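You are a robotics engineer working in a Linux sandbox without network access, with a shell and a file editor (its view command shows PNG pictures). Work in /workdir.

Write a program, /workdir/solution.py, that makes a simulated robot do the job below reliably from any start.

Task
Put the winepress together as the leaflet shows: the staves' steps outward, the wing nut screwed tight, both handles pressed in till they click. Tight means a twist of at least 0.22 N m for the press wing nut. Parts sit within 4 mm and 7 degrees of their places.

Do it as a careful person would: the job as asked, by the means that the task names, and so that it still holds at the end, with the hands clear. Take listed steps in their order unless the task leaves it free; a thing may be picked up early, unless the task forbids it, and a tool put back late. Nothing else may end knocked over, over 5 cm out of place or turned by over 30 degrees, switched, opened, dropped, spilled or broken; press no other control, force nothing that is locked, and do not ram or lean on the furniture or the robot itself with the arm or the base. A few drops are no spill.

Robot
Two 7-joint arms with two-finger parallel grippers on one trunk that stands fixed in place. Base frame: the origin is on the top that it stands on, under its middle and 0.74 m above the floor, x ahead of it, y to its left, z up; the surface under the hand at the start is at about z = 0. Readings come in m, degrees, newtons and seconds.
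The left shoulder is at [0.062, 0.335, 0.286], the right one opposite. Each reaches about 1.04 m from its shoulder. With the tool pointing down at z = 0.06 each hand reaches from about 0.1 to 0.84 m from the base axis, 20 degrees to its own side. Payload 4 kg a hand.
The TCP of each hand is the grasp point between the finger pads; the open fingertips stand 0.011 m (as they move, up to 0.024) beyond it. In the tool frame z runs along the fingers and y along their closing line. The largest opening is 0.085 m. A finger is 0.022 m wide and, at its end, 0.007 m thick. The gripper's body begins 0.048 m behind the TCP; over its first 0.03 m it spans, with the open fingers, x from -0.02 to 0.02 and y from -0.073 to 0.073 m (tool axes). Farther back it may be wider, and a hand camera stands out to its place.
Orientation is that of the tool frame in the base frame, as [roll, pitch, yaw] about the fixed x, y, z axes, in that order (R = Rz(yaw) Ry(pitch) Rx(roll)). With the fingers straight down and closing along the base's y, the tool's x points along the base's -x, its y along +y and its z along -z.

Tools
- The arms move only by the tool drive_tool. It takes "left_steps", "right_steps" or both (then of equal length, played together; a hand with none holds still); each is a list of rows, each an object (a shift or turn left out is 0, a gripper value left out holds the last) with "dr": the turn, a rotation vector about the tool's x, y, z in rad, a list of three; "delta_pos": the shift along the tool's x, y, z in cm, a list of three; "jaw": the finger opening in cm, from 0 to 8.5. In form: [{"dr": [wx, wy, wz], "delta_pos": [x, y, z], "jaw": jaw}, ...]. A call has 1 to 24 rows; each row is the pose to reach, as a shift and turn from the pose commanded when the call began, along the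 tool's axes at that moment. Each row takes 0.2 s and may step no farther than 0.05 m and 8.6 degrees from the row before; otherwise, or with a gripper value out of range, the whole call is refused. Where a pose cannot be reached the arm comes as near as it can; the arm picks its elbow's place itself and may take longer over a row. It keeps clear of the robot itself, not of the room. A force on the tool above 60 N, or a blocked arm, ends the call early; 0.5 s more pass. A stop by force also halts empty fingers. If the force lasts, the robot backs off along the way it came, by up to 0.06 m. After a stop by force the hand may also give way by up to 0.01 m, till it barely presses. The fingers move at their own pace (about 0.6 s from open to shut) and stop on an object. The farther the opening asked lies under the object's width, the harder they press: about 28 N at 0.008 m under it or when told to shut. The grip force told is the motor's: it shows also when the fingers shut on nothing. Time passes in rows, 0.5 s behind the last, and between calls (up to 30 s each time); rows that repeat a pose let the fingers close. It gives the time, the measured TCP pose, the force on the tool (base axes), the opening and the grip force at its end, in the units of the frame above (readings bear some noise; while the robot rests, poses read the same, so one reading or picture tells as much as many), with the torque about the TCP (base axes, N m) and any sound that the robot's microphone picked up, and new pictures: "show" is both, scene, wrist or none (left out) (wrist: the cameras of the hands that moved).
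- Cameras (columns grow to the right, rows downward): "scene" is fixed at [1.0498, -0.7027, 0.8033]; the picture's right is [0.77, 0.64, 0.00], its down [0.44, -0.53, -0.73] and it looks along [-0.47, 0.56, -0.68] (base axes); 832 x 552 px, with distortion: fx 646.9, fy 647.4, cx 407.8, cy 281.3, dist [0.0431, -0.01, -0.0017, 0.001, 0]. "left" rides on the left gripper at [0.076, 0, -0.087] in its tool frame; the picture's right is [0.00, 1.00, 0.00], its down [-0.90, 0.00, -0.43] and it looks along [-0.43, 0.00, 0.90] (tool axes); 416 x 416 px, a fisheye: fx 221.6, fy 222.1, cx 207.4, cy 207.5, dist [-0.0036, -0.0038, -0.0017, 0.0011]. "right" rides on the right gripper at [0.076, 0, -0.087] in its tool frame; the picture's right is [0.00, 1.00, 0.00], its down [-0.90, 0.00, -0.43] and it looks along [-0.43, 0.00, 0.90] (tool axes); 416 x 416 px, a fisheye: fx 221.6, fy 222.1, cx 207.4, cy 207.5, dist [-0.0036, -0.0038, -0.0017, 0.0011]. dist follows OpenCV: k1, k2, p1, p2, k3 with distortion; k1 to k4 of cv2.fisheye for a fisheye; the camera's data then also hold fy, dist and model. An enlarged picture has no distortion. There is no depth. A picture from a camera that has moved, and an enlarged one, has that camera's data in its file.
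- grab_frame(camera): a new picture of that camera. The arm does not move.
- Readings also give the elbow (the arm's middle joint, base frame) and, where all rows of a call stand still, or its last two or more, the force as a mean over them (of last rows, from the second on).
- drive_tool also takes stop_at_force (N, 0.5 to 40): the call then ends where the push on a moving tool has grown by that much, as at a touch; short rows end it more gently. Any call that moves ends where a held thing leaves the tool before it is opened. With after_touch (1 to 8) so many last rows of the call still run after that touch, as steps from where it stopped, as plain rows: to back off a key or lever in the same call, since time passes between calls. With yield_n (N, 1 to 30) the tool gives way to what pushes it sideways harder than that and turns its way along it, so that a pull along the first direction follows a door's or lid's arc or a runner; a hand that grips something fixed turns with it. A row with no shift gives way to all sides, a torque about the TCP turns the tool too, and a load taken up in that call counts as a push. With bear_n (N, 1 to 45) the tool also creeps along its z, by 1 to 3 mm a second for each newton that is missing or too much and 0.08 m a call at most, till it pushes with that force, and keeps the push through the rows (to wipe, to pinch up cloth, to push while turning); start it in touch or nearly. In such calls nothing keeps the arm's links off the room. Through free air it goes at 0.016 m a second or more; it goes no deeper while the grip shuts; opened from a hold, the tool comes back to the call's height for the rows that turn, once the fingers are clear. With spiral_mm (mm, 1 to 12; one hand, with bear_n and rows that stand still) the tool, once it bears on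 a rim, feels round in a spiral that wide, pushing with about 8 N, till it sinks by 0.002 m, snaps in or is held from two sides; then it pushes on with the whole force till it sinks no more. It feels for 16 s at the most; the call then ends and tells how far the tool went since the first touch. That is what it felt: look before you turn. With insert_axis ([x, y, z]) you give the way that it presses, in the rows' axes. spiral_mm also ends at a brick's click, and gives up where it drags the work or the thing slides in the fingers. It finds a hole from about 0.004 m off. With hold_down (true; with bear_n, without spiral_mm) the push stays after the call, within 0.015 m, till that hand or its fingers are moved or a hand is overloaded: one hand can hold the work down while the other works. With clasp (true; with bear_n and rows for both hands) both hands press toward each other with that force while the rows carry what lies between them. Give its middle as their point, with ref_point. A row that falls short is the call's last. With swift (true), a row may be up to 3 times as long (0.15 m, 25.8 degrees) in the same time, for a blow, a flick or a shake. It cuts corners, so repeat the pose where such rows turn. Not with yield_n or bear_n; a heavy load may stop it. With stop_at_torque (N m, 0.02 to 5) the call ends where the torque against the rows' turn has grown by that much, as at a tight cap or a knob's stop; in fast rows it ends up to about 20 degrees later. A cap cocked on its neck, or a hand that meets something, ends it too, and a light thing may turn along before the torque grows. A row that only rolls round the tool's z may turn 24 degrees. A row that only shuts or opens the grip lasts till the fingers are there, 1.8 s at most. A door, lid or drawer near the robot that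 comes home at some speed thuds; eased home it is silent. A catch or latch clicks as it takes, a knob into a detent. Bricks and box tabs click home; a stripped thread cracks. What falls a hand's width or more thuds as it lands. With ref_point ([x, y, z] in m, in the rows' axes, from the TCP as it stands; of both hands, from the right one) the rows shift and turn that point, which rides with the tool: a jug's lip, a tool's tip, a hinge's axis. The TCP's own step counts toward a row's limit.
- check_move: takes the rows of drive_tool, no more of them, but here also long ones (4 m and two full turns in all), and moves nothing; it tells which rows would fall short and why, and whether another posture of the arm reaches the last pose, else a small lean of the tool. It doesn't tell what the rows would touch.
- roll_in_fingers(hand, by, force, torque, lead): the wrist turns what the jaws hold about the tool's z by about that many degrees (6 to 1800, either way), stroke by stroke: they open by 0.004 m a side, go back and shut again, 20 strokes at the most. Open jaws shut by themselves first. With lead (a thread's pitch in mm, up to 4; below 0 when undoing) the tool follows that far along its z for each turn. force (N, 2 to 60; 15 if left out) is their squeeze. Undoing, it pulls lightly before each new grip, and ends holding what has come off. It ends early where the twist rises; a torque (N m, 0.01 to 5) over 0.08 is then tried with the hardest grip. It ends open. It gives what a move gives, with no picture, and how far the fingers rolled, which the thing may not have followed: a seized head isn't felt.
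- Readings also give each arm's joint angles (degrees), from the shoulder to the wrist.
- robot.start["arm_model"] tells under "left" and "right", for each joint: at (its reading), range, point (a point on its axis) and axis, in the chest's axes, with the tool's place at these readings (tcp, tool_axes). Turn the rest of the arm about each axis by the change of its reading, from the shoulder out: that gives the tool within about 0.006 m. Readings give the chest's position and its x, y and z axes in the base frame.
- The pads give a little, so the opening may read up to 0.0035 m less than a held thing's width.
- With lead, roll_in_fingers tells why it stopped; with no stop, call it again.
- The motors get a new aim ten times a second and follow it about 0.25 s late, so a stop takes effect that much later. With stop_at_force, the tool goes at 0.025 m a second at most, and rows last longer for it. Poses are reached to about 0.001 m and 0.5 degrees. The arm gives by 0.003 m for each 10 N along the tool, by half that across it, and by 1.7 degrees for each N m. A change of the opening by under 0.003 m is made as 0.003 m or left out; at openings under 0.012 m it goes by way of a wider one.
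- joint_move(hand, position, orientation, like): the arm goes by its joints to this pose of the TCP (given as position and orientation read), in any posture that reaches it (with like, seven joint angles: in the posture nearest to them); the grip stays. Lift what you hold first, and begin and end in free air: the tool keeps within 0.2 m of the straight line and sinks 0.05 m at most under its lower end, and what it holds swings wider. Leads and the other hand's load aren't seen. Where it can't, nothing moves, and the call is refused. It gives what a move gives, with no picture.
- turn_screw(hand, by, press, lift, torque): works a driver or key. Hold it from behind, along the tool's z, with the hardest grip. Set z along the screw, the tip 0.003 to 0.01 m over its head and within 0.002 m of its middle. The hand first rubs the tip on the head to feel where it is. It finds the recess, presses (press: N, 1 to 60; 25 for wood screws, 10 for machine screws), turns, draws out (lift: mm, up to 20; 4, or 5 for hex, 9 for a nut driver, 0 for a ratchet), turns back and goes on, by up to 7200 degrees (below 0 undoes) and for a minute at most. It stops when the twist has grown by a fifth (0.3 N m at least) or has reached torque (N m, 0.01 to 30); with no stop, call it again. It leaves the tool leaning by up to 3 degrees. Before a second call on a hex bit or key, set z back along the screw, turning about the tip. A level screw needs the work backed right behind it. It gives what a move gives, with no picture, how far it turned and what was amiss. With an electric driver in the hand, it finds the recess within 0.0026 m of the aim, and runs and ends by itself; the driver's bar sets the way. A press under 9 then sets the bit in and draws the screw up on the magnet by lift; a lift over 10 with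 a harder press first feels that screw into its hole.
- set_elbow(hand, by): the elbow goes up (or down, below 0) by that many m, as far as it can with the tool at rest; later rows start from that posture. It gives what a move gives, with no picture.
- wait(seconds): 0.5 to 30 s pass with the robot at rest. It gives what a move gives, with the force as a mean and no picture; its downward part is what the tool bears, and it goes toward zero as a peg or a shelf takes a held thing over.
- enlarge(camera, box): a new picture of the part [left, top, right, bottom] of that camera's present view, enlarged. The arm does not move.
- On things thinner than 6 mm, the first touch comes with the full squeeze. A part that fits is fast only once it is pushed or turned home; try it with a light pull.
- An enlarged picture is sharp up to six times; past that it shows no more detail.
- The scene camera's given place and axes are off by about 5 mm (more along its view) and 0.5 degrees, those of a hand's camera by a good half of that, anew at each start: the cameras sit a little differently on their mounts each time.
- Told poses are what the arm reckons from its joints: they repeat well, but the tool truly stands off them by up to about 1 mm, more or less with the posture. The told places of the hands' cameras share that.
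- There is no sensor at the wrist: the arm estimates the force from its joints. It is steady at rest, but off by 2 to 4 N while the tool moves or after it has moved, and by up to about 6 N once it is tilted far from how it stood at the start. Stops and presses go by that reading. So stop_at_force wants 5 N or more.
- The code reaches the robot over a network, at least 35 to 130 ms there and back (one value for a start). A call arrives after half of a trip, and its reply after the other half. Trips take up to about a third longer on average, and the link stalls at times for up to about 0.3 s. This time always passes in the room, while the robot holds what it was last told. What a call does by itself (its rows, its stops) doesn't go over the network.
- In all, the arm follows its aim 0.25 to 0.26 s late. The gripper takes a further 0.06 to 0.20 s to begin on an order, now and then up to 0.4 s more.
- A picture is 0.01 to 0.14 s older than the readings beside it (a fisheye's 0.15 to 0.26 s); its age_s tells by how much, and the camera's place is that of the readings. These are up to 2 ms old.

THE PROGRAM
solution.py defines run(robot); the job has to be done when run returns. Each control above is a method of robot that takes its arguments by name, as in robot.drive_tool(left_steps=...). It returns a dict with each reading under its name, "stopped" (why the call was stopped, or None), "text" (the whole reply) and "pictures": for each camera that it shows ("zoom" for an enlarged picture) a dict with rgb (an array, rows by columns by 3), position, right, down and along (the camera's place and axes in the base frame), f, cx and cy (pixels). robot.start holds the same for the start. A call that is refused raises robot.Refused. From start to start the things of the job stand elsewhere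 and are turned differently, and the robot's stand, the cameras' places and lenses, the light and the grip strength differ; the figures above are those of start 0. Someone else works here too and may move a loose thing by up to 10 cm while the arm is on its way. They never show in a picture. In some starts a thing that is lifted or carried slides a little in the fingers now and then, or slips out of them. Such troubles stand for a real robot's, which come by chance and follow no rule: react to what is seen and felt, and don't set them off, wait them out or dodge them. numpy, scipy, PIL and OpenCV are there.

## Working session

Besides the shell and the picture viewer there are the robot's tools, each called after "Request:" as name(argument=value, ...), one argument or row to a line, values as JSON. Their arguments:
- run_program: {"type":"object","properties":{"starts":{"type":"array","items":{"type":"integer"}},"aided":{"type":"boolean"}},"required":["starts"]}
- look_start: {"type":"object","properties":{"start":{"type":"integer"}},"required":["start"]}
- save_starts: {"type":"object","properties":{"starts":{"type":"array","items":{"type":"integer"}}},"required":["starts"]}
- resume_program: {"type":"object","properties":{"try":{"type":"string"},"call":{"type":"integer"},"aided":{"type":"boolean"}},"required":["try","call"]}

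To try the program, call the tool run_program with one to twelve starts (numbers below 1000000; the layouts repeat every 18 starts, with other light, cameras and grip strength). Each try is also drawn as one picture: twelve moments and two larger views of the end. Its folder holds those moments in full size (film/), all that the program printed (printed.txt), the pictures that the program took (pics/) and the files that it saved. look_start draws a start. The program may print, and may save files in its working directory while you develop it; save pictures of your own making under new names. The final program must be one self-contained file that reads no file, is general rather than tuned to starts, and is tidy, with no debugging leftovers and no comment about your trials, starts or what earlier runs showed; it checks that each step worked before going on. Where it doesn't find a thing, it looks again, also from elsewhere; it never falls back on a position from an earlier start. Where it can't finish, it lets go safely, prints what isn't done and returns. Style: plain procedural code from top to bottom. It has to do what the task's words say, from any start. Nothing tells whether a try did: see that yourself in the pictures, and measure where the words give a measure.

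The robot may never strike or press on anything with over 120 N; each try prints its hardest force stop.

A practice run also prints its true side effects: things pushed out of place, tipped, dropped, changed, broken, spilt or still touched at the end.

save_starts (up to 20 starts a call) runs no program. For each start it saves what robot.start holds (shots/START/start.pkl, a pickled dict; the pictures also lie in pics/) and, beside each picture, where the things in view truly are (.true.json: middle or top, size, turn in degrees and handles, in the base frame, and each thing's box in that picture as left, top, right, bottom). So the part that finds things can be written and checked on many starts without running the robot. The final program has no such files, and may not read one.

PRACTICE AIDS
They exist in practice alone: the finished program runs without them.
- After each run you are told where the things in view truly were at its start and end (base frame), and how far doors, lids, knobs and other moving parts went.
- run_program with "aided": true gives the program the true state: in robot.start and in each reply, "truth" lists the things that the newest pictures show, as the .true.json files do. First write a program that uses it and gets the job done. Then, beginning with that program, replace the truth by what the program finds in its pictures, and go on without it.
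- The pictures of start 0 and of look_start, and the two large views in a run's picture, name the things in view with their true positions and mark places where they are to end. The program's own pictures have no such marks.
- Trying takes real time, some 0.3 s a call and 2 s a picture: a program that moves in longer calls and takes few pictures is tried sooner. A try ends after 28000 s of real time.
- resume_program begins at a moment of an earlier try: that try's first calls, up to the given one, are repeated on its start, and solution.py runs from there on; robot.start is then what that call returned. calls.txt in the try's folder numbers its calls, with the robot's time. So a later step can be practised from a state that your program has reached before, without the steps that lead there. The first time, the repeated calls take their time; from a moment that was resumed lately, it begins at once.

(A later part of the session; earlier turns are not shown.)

```bash
cd /workdir; ls dev; wc -l dev/*.py; cat dev/mk; cat dev/a_geom.py dev/b_shapes.py
```

```text
a_geom.py
an.py
b_shapes.py
ba.py
base.py
big.pkl
build.py
c_parts.py
cal0.pkl
cal1.pkl
cals.pkl
d_fit.py
e_arm.py
ed.py
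f_find.py
g_plan.py
h_task.py
lib.py
m1.py
m2.py
m3.py
meas.py
mk
mont.py
rect.py
s1.pkl
s2.pkl
s3.pkl
s4.pkl
s5.pkl
s6.pkl
s7.pkl
slides
sm
world0.pkl
world1.pkl
world10.pkl
world11.pkl
world13.pkl
world14.pkl
world16.pkl
world17.pkl
world2.pkl
world3.pkl
world4.pkl
world5.pkl
world6.pkl
world7.pkl
world8.pkl
world9.pkl
x1.py
x10.py
x11.py
x12.py
x2.py
x3.py
x4.py
x5.py
x6.py
x7.py
x8.py
x9.py
x_dev.py
y_log.py
z_drop.py
    90 dev/a_geom.py
    11 dev/an.py
   138 dev/b_shapes.py
    38 dev/ba.py
    40 dev/base.py
     5 dev/build.py
   151 dev/c_parts.py
   208 dev/d_fit.py
   259 dev/e_arm.py
    10 dev/ed.py
   545 dev/f_find.py
   249 dev/g_plan.py
   440 dev/h_task.py
    36 dev/lib.py
    22 dev/m1.py
    20 dev/m2.py
    37 dev/m3.py
   112 dev/meas.py
    13 dev/mont.py
    19 dev/rect.py
    16 dev/x1.py
    42 dev/x10.py
    15 dev/x11.py
    34 dev/x12.py
    24 dev/x2.py
    22 dev/x3.py
    26 dev/x4.py
    22 dev/x5.py
    21 dev/x6.py
    17 dev/x7.py
    24 dev/x8.py
    22 dev/x9.py
    32 dev/x_dev.py
    94 dev/y_log.py
    42 dev/z_drop.py
  2896 total
#!/bin/bash
cd /workdir
if [ "$1" = final ]; then python3 dev/build.py a_geom b_shapes c_parts d_fit e_arm f_find g_plan h_task
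else python3 dev/build.py a_geom b_shapes c_parts d_fit e_arm f_find g_plan h_task x_dev y_log $EXTRA
[ -n "$1" ] && echo "RESUME='/workdir/runs/$1.pkl'" >> solution.py; fi
python3 -m pyflakes solution.py 2>/dev/null | head; true
"""Assembles the winepress kit: staves, hoops, plate, blocks, collar, wing nut and handles.

Lengths are in metres, angles in radians unless a name says degrees, poses are 4 x 4 matrices.
Parts are found by matching edge models of them to the camera pictures.
"""
import functools
import re

import cv2
import numpy as np
from scipy.spatial.transform import Rotation

X, Y, Z = np.eye(3)
MM = 0.001
DEG = np.pi / 180


# ---------------------------------------------------------------- poses

def frame(position=(0, 0, 0), rotation=None):
    pose = np.eye(4)
    pose[:3, 3] = position
    if rotation is not None:
        pose[:3, :3] = rotation
    return pose


def turn(vector):
    return Rotation.from_rotvec(np.asarray(vector, float)).as_matrix()


def turn_vector(rotation):
    return Rotation.from_matrix(rotation[:3, :3]).as_rotvec()


def upright(position, yaw=0.0):
    return frame(position, turn(Z * yaw))


def inverse(pose):
    return frame(-pose[:3, :3].T @ pose[:3, 3], pose[:3, :3].T)


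def carry(pose, points):
    return np.asarray(points, float) @ pose[:3, :3].T + pose[:3, 3]


def shifted(pose, shift):
    return frame(pose[:3, 3] + shift, pose[:3, :3])


def unit(vector):
    vector = np.asarray(vector, float)
    return vector / np.maximum(np.linalg.norm(vector, axis=-1, keepdims=True), 1e-12)


def wrap(angle, period=2 * np.pi):
    return (angle + period / 2) % period - period / 2


def heading(vector):
    return float(np.arctan2(vector[1], vector[0]))


def level(angle):
    return np.array([np.cos(angle), np.sin(angle), 0.0])


def yaw_of(pose):
    return heading(pose[:3, 0])


def angle_between(a, b):
    return float(np.arccos(np.clip(unit(a) @ unit(b), -1, 1)))


def tilt_of(pose):
    return angle_between(pose[:3, 2], Z)


def swing(a, b):
    """The shortest turn that takes direction a to direction b."""
    axis = np.cross(a, b)
    if np.linalg.norm(axis) < 1e-9:
        axis = np.cross(a, X if abs(unit(a)[0]) < 0.9 else Y)
    return turn(unit(axis) * angle_between(a, b))


def distance(a, b):
    return float(np.linalg.norm(np.asarray(a) - np.asarray(b)))


# ---------------------------------------------------------------- edge models
# A model holds edge samples (point and tangent), turned profiles whose outline depends on the
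# view, and convex solids that hide what is behind them. Its sizes are given in millimetres.

def line(a, b, step=3.0):
    a, b = np.array(a, float), np.array(b, float)
    count = max(1, int(round(distance(a, b) / step)) - 1)
    points = a + np.outer(np.arange(1, count + 1) / (count + 1), b - a)
    return np.hstack([points * MM, np.tile(unit(b - a), (count, 1))])


def path(points, step=3.0):
    return np.vstack([line(a, b, step) for a, b in zip(points[:-1], points[1:])])


def rectangle(x0, x1, y0, y1, z, step=3.0):
    return path([(x0, y0, z), (x1, y0, z), (x1, y1, z), (x0, y1, z), (x0, y0, z)], step)


def circle(radius, z, count, x=0.0):
    a = (np.arange(count) + 0.5) * 2 * np.pi / count
    points = np.column_stack([x + radius * np.cos(a), radius * np.sin(a), np.full(count, z)])
    return np.hstack([points * MM, np.column_stack([-np.sin(a), np.cos(a), 0 * a])])


def spun(edges, angle):
    return np.hstack([edges[:, :3] @ turn(Z * angle).T, edges[:, 3:] @ turn(Z * angle).T])


def box(x0, x1, y0, y1, z0, z1, pose=np.eye(4)):
    middle = np.array([x0 + x1, y0 + y1, z0 + z1]) * MM / 2
    half = np.abs([x1 - x0, y1 - y0, z1 - z0]) * MM / 2
    return dict(middle=carry(pose, middle), normals=np.vstack([pose[:3, :3].T, -pose[:3, :3].T]),
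                reach=np.tile(half, 2), radius=np.linalg.norm(half))


def drum(radius, z0, z1, pose=np.eye(4), sides=16):
    normals = np.array([level(2 * np.pi * k / sides) for k in range(sides)] + [Z, -Z])
    side = radius * MM * np.cos(np.pi / sides)
    half = abs(z1 - z0) * MM / 2
    return dict(middle=carry(pose, Z * (z0 + z1) * MM / 2), normals=normals @ pose[:3, :3].T,
                reach=np.array([side] * sides + [half, half]), radius=np.hypot(radius * MM, half))


def ring_wall(inner, outer, z0, z1, pieces=20):
    half = inner * np.tan(np.pi / pieces)
    far = np.sqrt(outer ** 2 - half ** 2)
    return [box(inner, far, -half, half, z0, z1, upright((0, 0, 0), 2 * np.pi * k / pieces))
            for k in range(pieces)]


def make_model(edges, solids, profiles=()):
    """profiles: pairs of (radius, height) points of a surface turned about the part's z."""
    rows = []
    for (r0, z0), (r1, z1) in profiles:
        samples = line((r0, 0, z0), (r1, 0, z1), 2.5)
        rows.append(samples[:, [0, 2, 3, 5]])
    edges = np.vstack(edges)
    turned = np.vstack(rows) if rows else np.zeros((0, 4))
    points = np.vstack([edges[:, :3]] + [circle(r / MM, z / MM, 8)[:, :3] for r, z in turned[:, :2]])
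    middle = (points.min(0) + points.max(0)) / 2
    return dict(edges=edges, turned=turned, solids=list(solids), points=points, middle=middle,
                radius=np.linalg.norm(points - middle, axis=1).max())


def outline(model, eye):
    """Edge samples of a model as seen from eye, both in the part's own frame."""
    r, z, dr, dz = model['turned'].T
    if len(r) == 0:
        return model['edges']
    cosine = (r + (eye[2] - z) * dr / dz) / max(np.hypot(eye[0], eye[1]), 1e-9)
    keep = np.abs(cosine) < 0.9
    r, z, dr, dz, cosine = r[keep], z[keep], dr[keep], dz[keep], cosine[keep]
    rows = [model['edges']]
    for side in (1, -1):
        a = heading(eye) + side * np.arccos(cosine)
        rows.append(np.column_stack([r * np.cos(a), r * np.sin(a), z, dr * np.cos(a), dr * np.sin(a), dz]))
    return np.vstack(rows)


def placed(solids, pose):
    return [dict(s, middle=carry(pose, s['middle']), normals=s['normals'] @ pose[:3, :3].T) for s in solids]


def joined(model, part, pose):
    """A model with a part fixed to it at a pose."""
    rotation = pose[:3, :3]
    edges = np.hstack([carry(pose, part['edges'][:, :3]), part['edges'][:, 3:] @ rotation.T])
    both = dict(model, edges=np.vstack([model['edges'], edges]), solids=model['solids'] + placed(part['solids'], pose),
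                points=np.vstack([model['points'], carry(pose, part['points'])]))
    if np.hypot(*pose[:2, 3]) < 2 * MM:
        both['turned'] = np.vstack([model['turned'], part['turned'] + (0, pose[2, 3], 0, 0)])
    both['radius'] = np.linalg.norm(both['points'] - model['middle'], axis=1).max()
    return both


def hidden(points, eye, solids, slack=0.4 * MM):
    """Which points have a solid, shrunk by slack, between them and the eye."""
    covered = np.zeros(len(points), bool)
    if not solids or not len(points):
        return covered
    rays = points - eye
    length = np.linalg.norm(rays, axis=1)
    rays = rays / length[:, None]
    middles = np.array([s['middle'] for s in solids]) - eye
    radii = np.array([s['radius'] for s in solids]) - min(slack, 0)
    along = rays @ middles.T
    near = ((middles ** 2).sum(1) - along ** 2 < radii ** 2) & (along < length[:, None] + radii)
    for k in np.flatnonzero(near.any(0)):
        solid, index = solids[k], np.flatnonzero(near[:, k] & ~covered)
        slope = rays[index] @ solid['normals'].T
        slope[np.abs(slope) < 1e-9] = 1e-9
        cut = (solid['reach'] - slack + solid['normals'] @ middles[k]) / slope
        enter = np.where(slope < 0, cut, 0).max(1)
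        leave = np.where(slope > 0, cut, length[index, None]).min(1)
        covered[index[enter < np.minimum(leave, length[index])]] = True
    return covered


def gap(points, solids, most=0.03):
    """How near the points come to the solids, up to most; below 0 they are inside one."""
    if not solids:
        return most
    middles = np.array([s['middle'] for s in solids])
    outside = np.maximum(0, np.maximum(points.min(0) - middles, middles - points.max(0)))
    bounds = np.linalg.norm(outside, axis=1) - [s['radius'] for s in solids]
    for k in np.argsort(bounds):
        if bounds[k] > most:
            break
        solid = solids[k]
        beyond = (points - solid['middle']) @ solid['normals'].T - solid['reach']
        least = beyond.max(1).min()
        if 0 < least < most and len(solid['reach']) == 6:
            least = np.linalg.norm(np.maximum(beyond, 0), axis=1).min()
        most = min(most, least)
    return most
```

```bash
cd /workdir; cat dev/c_parts.py dev/d_fit.py
```

```text
# ---------------------------------------------------------------- the kit and the hand
# A part's origin is the middle of its underside; a handle's is the tip of its peg.

SOCKET_RADIUS, SOCKET_FLOOR, SOCKET_TOP, SPINDLE_TOP = 55.45 * MM, 36 * MM, 54.3 * MM, 176.4 * MM
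STAVE_TOP, MAT_TOP = 136 * MM, 8 * MM
HOLDERS = [(x, 56 * k) for x in (55, 125) for k in range(-2, 3)]
NAME = dict(stave='stave', wide='wide hoop', narrow='narrow hoop', plate='press plate', block='press block',
            collar='thrust collar', nut='wing nut', handle='handle')
HANDLE_PROFILE = [(4.3, 0), (4.9, 1.5), (4.9, 11.2), (8.9, 11.8), (8.2, 17), (10.5, 31), (11, 44), (7.8, 51.5)]


def stand_model():
    socket = np.vstack([rectangle(46.8, 64.1, -12.1, 12.1, 54.3, 4),
                        path([(50, -15.4, 54.3), (67.6, -15.4, 54.3), (67.6, 15.4, 54.3), (50, 15.4, 54.3)], 4)])
    edges = [circle(89.8, 48.4, 80), circle(86, 48.4, 80), circle(5.1, 176.4, 12)]
    solids = [drum(6.55, 54, 175), drum(49, 36, 54.3, sides=10), drum(88, 25, 36)]
    for k in range(10):
        place = upright((0, 0, 0), k * 36 * DEG)
        edges.append(spun(socket, k * 36 * DEG))
        solids += [box(64.3, 67.6, -15.4, 15.4, 36, 54.3, place), box(46.8, 67.6, 12.3, 15.4, 36, 54.3, place),
                   box(46.8, 67.6, -15.4, -12.3, 36, 54.3, place)]
    return make_model(edges, solids + ring_wall(86, 90.5, 30, 48.4), [((6.55, 57), (6.55, 171))])


def spout_model():
    return make_model([circle(5.3, 14, 14)], [drum(5.3, -4, 14)], [((5.3, -1), (5.3, 15))])


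def stave_model():
    side = [(-8.5, 0), (8.5, 0), (8.5, 39.8), (5.2, 39.8), (5.2, 78), (2.25, 78), (2.25, 92.5),
            (-1.8, 100), (-8.5, 100), (-8.5, 0)]
    edges = [path([(x, y, z) for x, z in side], 2.5) for y in (-12, 12)]
    edges += [line((x, -12, z), (x, 12, z), 2.5) for x, z in side[:-1]]
    return make_model(edges, [box(-8.5, x, -12, 12, 0, z) for x, z in side[2:8:2] + [side[7]]])


def walls(x0, x1, y0, y1, high):
    return ([box(x0 * s, x1 * s, -y1, y1, 0, high) for s in (1, -1)]
            + [box(-x1, x1, y0 * s, y1 * s, 0, high) for s in (1, -1)])


def holder_model():
    return make_model([rectangle(-14, 14, -17.5, 17.5, 10, 7)], walls(9.6, 14, 13, 17.5, 10))


def cup_model():
    return dict(block_model(11, 9.5, 5.75), solids=walls(5, 11, 5, 11, 9.5))


def hoop_model(inner, outer, tip, half, high):
    lug = np.vstack([path([(outer + 1, -half, z), (tip, -half, z), (tip, half, z), (outer + 1, half, z)], 2)
                     for z in (0, high)])
    edges = [circle(r, z, 80) for r in (inner, outer) for z in (0, 14)] + [lug, spun(lug, np.pi)]
    lugs = [box(s * (inner + 1), s * tip, -half, half, 0, high) for s in (1, -1)]
    return make_model(edges, ring_wall(inner, outer, 0, 14, 30) + lugs)


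def plate_model():
    edges = [circle(44, 12.6, 70), circle(44, 0, 70), circle(15, 45, 30), circle(6.9, 45, 20)]
    return make_model(edges, [drum(44, 0, 12.6), drum(15, 0, 45)], [((15, 14), (15, 45))])


def block_model(half, high, hole):
    edges = [rectangle(-half, half, -half, half, z, 2.5) for z in (0, high)] + [circle(hole, high, 20)]
    edges += [line((i * half, j * half, 0), (i * half, j * half, high), 2.5) for i in (1, -1) for j in (1, -1)]
    return make_model(edges, [box(-half, half, -half, half, 0, high)])


def collar_model():
    return make_model([circle(19, 9, 50), circle(19, 0, 50), circle(8, 9, 24)], [drum(19, 0, 9)])


def nut_model():
    arm = np.vstack([path([(14, -9.65, z), (57.6, -9.65, z), (57.6, 9.65, z), (14, 9.65, z)], 2.5)
                     for z in (0, 15.8)] + [circle(5.1, 15.8, 16, 46)])
    edges = [arm, spun(arm, np.pi), circle(16, 18, 40), circle(6.6, 18, 20), circle(16, 0, 40)]
    return make_model(edges, [box(-57.6, 57.6, -9.65, 9.65, 0, 15.8), drum(16, 0, 18)], [((16, 0), (16, 18))])


def handle_model():
    edges = [circle(4.3, 0, 10), circle(8.9, 11.5, 20), circle(7.8, 51.5, 18)]
    solids = [drum(4.6, 0, 12), drum(8.2, 11.5, 51), drum(10.2, 30, 45)]
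    pieces = list(zip(HANDLE_PROFILE[:-1], HANDLE_PROFILE[1:]))
    return make_model(edges, solids, pieces[1:2] + pieces[3:])


def mat_model(long, wide, fixture, places):
    mat = make_model([rectangle(-long, long, -wide, wide, 8, 8)], [box(-long, long, -wide, wide, -20, 8)])
    for x, y in places:
        mat = joined(mat, fixture, frame((x * MM, y * MM, MAT_TOP)))
    return mat


def leaflet_model():
    sheet = path([(0, -208, 10), (0, 208, 10), (-152, 208, 261), (-152, -208, 261), (0, -208, 10)], 10)
    foot = [line((-15, y, 3), (-185, y, 3), 10) for y in (-208, 208)]
    slope = frame((0, 0, 10 * MM), turn(Y * -np.arctan2(152, 251)))
    return make_model([sheet] + foot, [box(-8, 0, -208, 208, 0, 294, slope), box(-190, 0, -208, 208, -20, 3)])


def tub_model():
    edges = [line((-115, s * 84, 70), (115, s * 84, 70), 8) for s in (1, -1)]
    edges += [line((s * 133, -66, 70), (s * 133, 66, 70), 8) for s in (1, -1)]
    return make_model(edges, [box(-133, 133, -84, 84, 0, 70), box(-110, 110, -70, 70, 0, 100)])


MODEL = dict(stand=stand_model(), spout=spout_model(), stave=stave_model(), plate=plate_model(),
             wide=hoop_model(63.9, 66.35, 86.7, 6.7, 13.4), narrow=hoop_model(60.8, 63.6, 83.3, 6.9, 14),
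             block=block_model(21.75, 25, 7.45), collar=collar_model(), nut=nut_model(), handle=handle_model(),
             rack=mat_model(163, 139, holder_model(), HOLDERS),
             mat=mat_model(163, 148.5, cup_model(), [(-56, -105), (-121, -105)]),
             leaflet=leaflet_model(), tub=tub_model())


def fingertip(opening):
    """How far the fingertips stand beyond the TCP."""
    return 12 * MM + 0.93 * (np.sqrt((57.15 * MM) ** 2 - (opening / 2 - 4.9 * MM) ** 2) - 43.05 * MM)


def hand_boxes(opening):
    """The gripper as boxes in the tool frame, from the pads to the camera."""
    u, t = opening / 2 / MM, fingertip(opening) / MM
    boxes = [box(-x, x, s * y0, s * y1, z0, z1) for x, y0, y1, z0, z1 in
             ((11, u, u + 6.5, t - 37.5, t), (8, u + 6.5, u + 13, t - 42, t - 6)) for s in (1, -1)]
    pins = np.array([(0, 12.7, -72), (0, u + 7.5, t - 43), (0, u + 26, t - 49), (0, 62 + 0.12 * u, -63 - 0.57 * u)])
    for side in (pins, pins * (1, -1, 1)):
        for a, b, x in zip(side[:-1], side[1:], (18, 15, 14)):
            boxes.append(box(-x, x, -7, 7, -4, distance(a, b) + 4, frame(a * MM, swing(Z, b - a))))
    return boxes + [box(-19, 19, -43, 43, -100, -47), box(-36, 36, -36, 36, -200, -100),
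                    box(-42, 42, -42, 42, -340, -200), box(-56, -36, -17, 17, -118, -80),
                    box(35, 84, -45, 45, -162, -140), box(62, 99, -15, 15, -116, -80)]


def skin(boxes, step):
    """Points on the surfaces of boxes."""
    points = []
    for solid in boxes:
        axes = [np.linspace(-half, half, 2 + int(2 * half / step)) for half in solid['reach'][:3]]
        grid = np.stack(np.meshgrid(*axes, indexing='ij'), -1)
        outer = np.ones(grid.shape[:3], bool)
        outer[1:-1, 1:-1, 1:-1] = False
        points.append(solid['middle'] + grid[outer] @ solid['normals'][:3])
    return np.vstack(points)


@functools.lru_cache(64)
def hand_points(opening):
    boxes = hand_boxes(opening)
    return np.vstack([skin(boxes[:4], 7 * MM), skin(boxes[4:11], 10 * MM), skin(boxes[11:], 25 * MM)])


# ---------------------------------------------------------------- pictures and edge fitting

MOUNT = {}
FINE = (3 * MM, 2 * MM, 1.2 * MM)


def make_view(picture, camera, solids=()):
    """A picture with its camera's data; solids are the robot's parts that may be in the way."""
    u, _, vt = np.linalg.svd(np.column_stack([picture['right'], picture['down'], picture['along']]))
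    image = cv2.GaussianBlur(np.asarray(picture['rgb'], np.float32), (0, 0), 0.7)
    return dict(camera=camera, told=frame(picture['position'], u @ vt), nudge=np.zeros(6), image=image,
                f=np.array([picture['f'], picture.get('fy', picture['f'])]),
                c=np.array([picture['cx'], picture['cy']]), lens=picture.get('model'),
                dist=picture.get('dist'), solids=list(solids))


def small_move(twist):
    return frame(twist[:3], turn(twist[3:]))


def camera_pose(view):
    return view['told'] @ small_move(MOUNT[view['camera']]['offset'] + view['nudge'])


def pixels(view, points):
    """Pixel places of points given in the camera's frame."""
    x, y, z = points[..., 0], points[..., 1], np.maximum(points[..., 2], 1e-4)
    k = view['dist']
    if view['lens'] == 'fisheye':
        r = np.maximum(np.hypot(x, y), 1e-9)
        a = np.arctan2(r, points[..., 2])
        s = a * a
        gain = a * (1 + s * (k[0] + s * (k[1] + s * (k[2] + s * k[3])))) / r
        x, y = x * gain, y * gain
    else:
        x, y = x / z, y / z
        if view['lens']:
            s = np.minimum(x * x + y * y, 1.2)
            gain = 1 + s * (k[0] + s * (k[1] + s * k[4]))
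            x, y = (x * gain + 2 * k[2] * x * y + k[3] * (s + 2 * x * x),
                    y * gain + k[2] * (s + 2 * y * y) + 2 * k[3] * x * y)
    return np.stack([x, y], -1) * view['f'] + view['c']


def project(view, points):
    return pixels(view, carry(inverse(camera_pose(view)), points))


def in_picture(view, uv, margin=3):
    height, width = view['image'].shape[:2]
    inside = ((uv >= margin) & (uv <= np.array([width, height]) - 1 - margin)).all(-1)
    if view['lens'] == 'fisheye':
        inside &= np.linalg.norm(uv - view['c'], axis=-1) < 1.02 * view['f'][0]
    return inside


def sample(image, uv):
    return cv2.remap(image, uv.astype(np.float32), None, cv2.INTER_LINEAR, borderMode=cv2.BORDER_REPLICATE)


def seen_edges(view, body, others):
    """The body's edge samples that this view can show, in the body's own frame."""
    eye = camera_pose(view)[:3, 3]
    own_eye = carry(inverse(body['pose']), eye)
    edges = outline(body['model'], own_eye)
    sight = unit(edges[:, :3] - own_eye)
    points = carry(body['pose'], edges[:, :3])
    keep = in_picture(view, project(view, points)) & (np.abs((sight * edges[:, 3:]).sum(1)) < 0.95)
    edges, points = edges[keep], points[keep]
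    keep = ~hidden(edges[:, :3], own_eye, body['model']['solids'])
    keep &= ~hidden(points, eye, view['solids'], 0.0)
    for other in others:
        if other is not body:
            back = inverse(other['pose'])
            keep &= ~hidden(carry(back, points), carry(back, eye), other['model']['solids'])
    return edges[keep]


def match_edges(view, pose, edges, reach):
    """Looks across each edge sample, up to reach, for the picture's edge.

    Gives each sample's place, the direction it was searched in (camera axes), how far off the
    edge was found, and how clear it is (0 to 1).
    """
    relative = inverse(camera_pose(view)) @ pose
    points = carry(relative, edges[:, :3])
    uv = pixels(view, points)
    slopes = np.stack([pixels(view, points + 1e-5 * axis) - uv for axis in (X, Y, Z)], -1) / 1e-5
    tangent = unit(np.einsum('nij,nj->ni', slopes, edges[:, 3:] @ relative[:3, :3].T))
    normal = tangent[:, ::-1] * (1, -1)
    across = np.einsum('ni,nij->nj', normal, slopes)
    scale = np.linalg.norm(across, axis=1)
    span = np.maximum(reach * scale, 2.0)
    steps = int(np.clip(np.ceil(np.median(span)), 4, 24))
    pitch = span / steps
    offsets = np.arange(-steps - 3, steps + 4)[None] * pitch[:, None]
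    places = uv[:, None] + offsets[..., None] * normal[:, None]
    spread = np.clip(0.5 * MM * scale, 0.7, 2.0)[:, None, None] * tangent[:, None]
    strips = [sample(view['image'], places + k * spread) for k in (-2, -1, 0, 1, 2)]
    profile = np.mean(strips, 0)
    light = profile[:, 2:-2].mean(-1) + 40
    wide = (profile[:, 4:] - profile[:, :-4] + profile[:, 3:-1] - profile[:, 1:-3]) / 6
    strength = np.linalg.norm(wide, axis=-1) / np.minimum(pitch, 1)[:, None] / light
    lengthwise = np.linalg.norm(strips[3] - strips[1], axis=-1)[:, 2:-2] / light
    lengthwise /= 2 * np.linalg.norm(spread, axis=-1)
    before, here, after = strength[:, :-2], strength[:, 1:-1], strength[:, 2:]
    clear = np.maximum(here - 0.7 * lengthwise[:, 1:-1] - 0.004, 0) * ((here >= before) & (here > after))
    clear = clear / (clear + 0.02)
    merit = clear * (here / here.max(1, keepdims=True).clip(1e-9)) ** 0.3
    merit *= np.exp(-0.8 * (np.arange(-steps, steps + 1) / steps) ** 2)
    row, best = np.arange(len(uv)), merit.argmax(1)
    a, b, c = before[row, best], here[row, best], after[row, best]
    fraction = np.clip(0.5 * (a - c) / np.minimum(a - 2 * b + c, -1e-9), -0.5, 0.5)
    miss = (best - steps + fraction) * pitch / scale
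    return points, across / scale[:, None], miss, clear[row, best], scale


def make_body(model, pose, freedom=None):
    """A model at a pose; freedom is its spread (shift and turn, base axes), None if it is fixed."""
    return dict(model=model, pose=np.array(pose, float), freedom=freedom)


def fit(views, bodies, reaches, others=(), cameras=(), nudged=False):
    """Moves the free bodies, and the mounts of the named cameras, till edges and pictures agree.

    With nudged, each view may also move by as much as an arm misjudges its own pose. Each body
    gets its support: the share of its visible edges that the pictures show.
    """
    free = [b for b in bodies if b['freedom'] is not None]
    starts = [b['pose'].copy() for b in free]
    size = 6 * (len(free) + len(cameras) + len(views) * nudged)
    column = {id(b): 6 * k for k, b in enumerate(free)}
    column.update({c: 6 * (len(free) + k) for k, c in enumerate(cameras)})
    if nudged:
        column.update({id(v): 6 * (len(free) + len(cameras) + k) for k, v in enumerate(views)})
    everything = list(bodies) + [o for o in others if not any(o is b for b in bodies)]
    normal = np.eye(size)
    for reach in reaches:
        pairs = [(v, b, seen_edges(v, b, everything)) for v in views for b in bodies]
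        pairs = [pair for pair in pairs if len(pair[2]) >= 4]
        for _ in range(2):
            prior, offset = np.zeros((size, size)), np.zeros(size)
            for body, start in zip(free, starts):
                at = slice(column[id(body)], column[id(body)] + 6)
                spread = np.asarray(body['freedom'], float)
                prior[at, at] = np.diag(spread ** -2.0) if spread.ndim == 1 else np.linalg.inv(spread)
                offset[at] = np.r_[body['pose'][:3, 3] - start[:3, 3], turn_vector(body['pose'] @ inverse(start))]
            for camera in cameras:
                at = slice(column[camera], column[camera] + 6)
                prior[at, at] = np.diag(MOUNT[camera]['spread'] ** -2.0)
                offset[at] = MOUNT[camera]['offset']
            for view in views if nudged else ():
                at = slice(column[id(view)], column[id(view)] + 6)
                prior[at, at] = np.diag(np.repeat([0.3 * MM, 0.05 * DEG], 3) ** -2.0)
                offset[at] = view['nudge']
            rows, misses, weights, widths = [np.zeros((0, size))], [[]], [[]], [[]]
            for view, body, edges in pairs:
                points, across, miss, clear, scale = match_edges(view, body['pose'], edges, reach)
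                block = np.zeros((len(miss), size))
                if id(body) in column:
                    eye = camera_pose(view)
                    way = across @ eye[:3, :3].T
                    lever = carry(eye, points) - body['pose'][:3, 3]
                    block[:, column[id(body)]:][:, :6] = np.hstack([way, np.cross(lever, way)])
                for key in (view['camera'], id(view)):
                    if key in column:
                        block[:, column[key]:][:, :6] = -np.hstack([across, np.cross(points, across)])
                noise = np.hypot(np.hypot(0.2 * MM, 0.4 / scale), 0.1 * reach)
                rows.append(block)
                misses.append(miss)
                weights.append(clear / noise ** 2 * min(1, 60 / len(miss)))
                widths.append(np.hypot(noise, 0.25 * reach))
            rows, misses, weights, widths = map(np.concatenate, (rows, misses, weights, widths))
            step = np.zeros(size)
            for loose in (3, 2, 1, 1) if size else ():
                trust = weights / (1 + ((misses - rows @ step) / (widths * loose)) ** 2) ** 1.5
                normal = prior + rows.T @ (rows * trust[:, None])
                step = np.linalg.solve(normal, rows.T @ (trust * misses) - prior @ offset)
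            for body in free:
                move = step[column[id(body)]:][:6]
                body['pose'] = frame(body['pose'][:3, 3] + move[:3], turn(move[3:]) @ body['pose'][:3, :3])
            for camera in cameras:
                MOUNT[camera]['offset'] = MOUNT[camera]['offset'] + step[column[camera]:][:6]
            for view in views if nudged else ():
                view['nudge'] = view['nudge'] + step[column[id(view)]:][:6]
    spread = np.sqrt(np.abs(np.diag(np.linalg.inv(normal)))) if size else None
    for body in bodies:
        body['support'], body['shown'] = support(views, body, everything)
        if id(body) in column:
            body['doubt'] = spread[column[id(body)]:][:6]


def support(views, body, others=()):
    """The share of a body's visible edges that lie on edges of the pictures, and their number."""
    votes = []
    for view in views:
        edges = seen_edges(view, body, others)
        if len(edges) >= 4:
            _, _, miss, clear, scale = match_edges(view, body['pose'], edges, 1.2 * MM)
            votes.extend(np.minimum(2 * clear, 1) * (np.abs(miss) < np.maximum(0.8 * MM, 1 / scale)))
    return (float(np.mean(votes)) if votes else 0.0), len(votes)


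def reset_mounts():
    for camera, shift, angle in (('left', 3, 0.35), ('right', 3, 0.35), ('scene', 8, 0.6)):
        MOUNT[camera] = dict(offset=np.zeros(6), spread=np.repeat([shift * MM, angle * DEG], 3))
```

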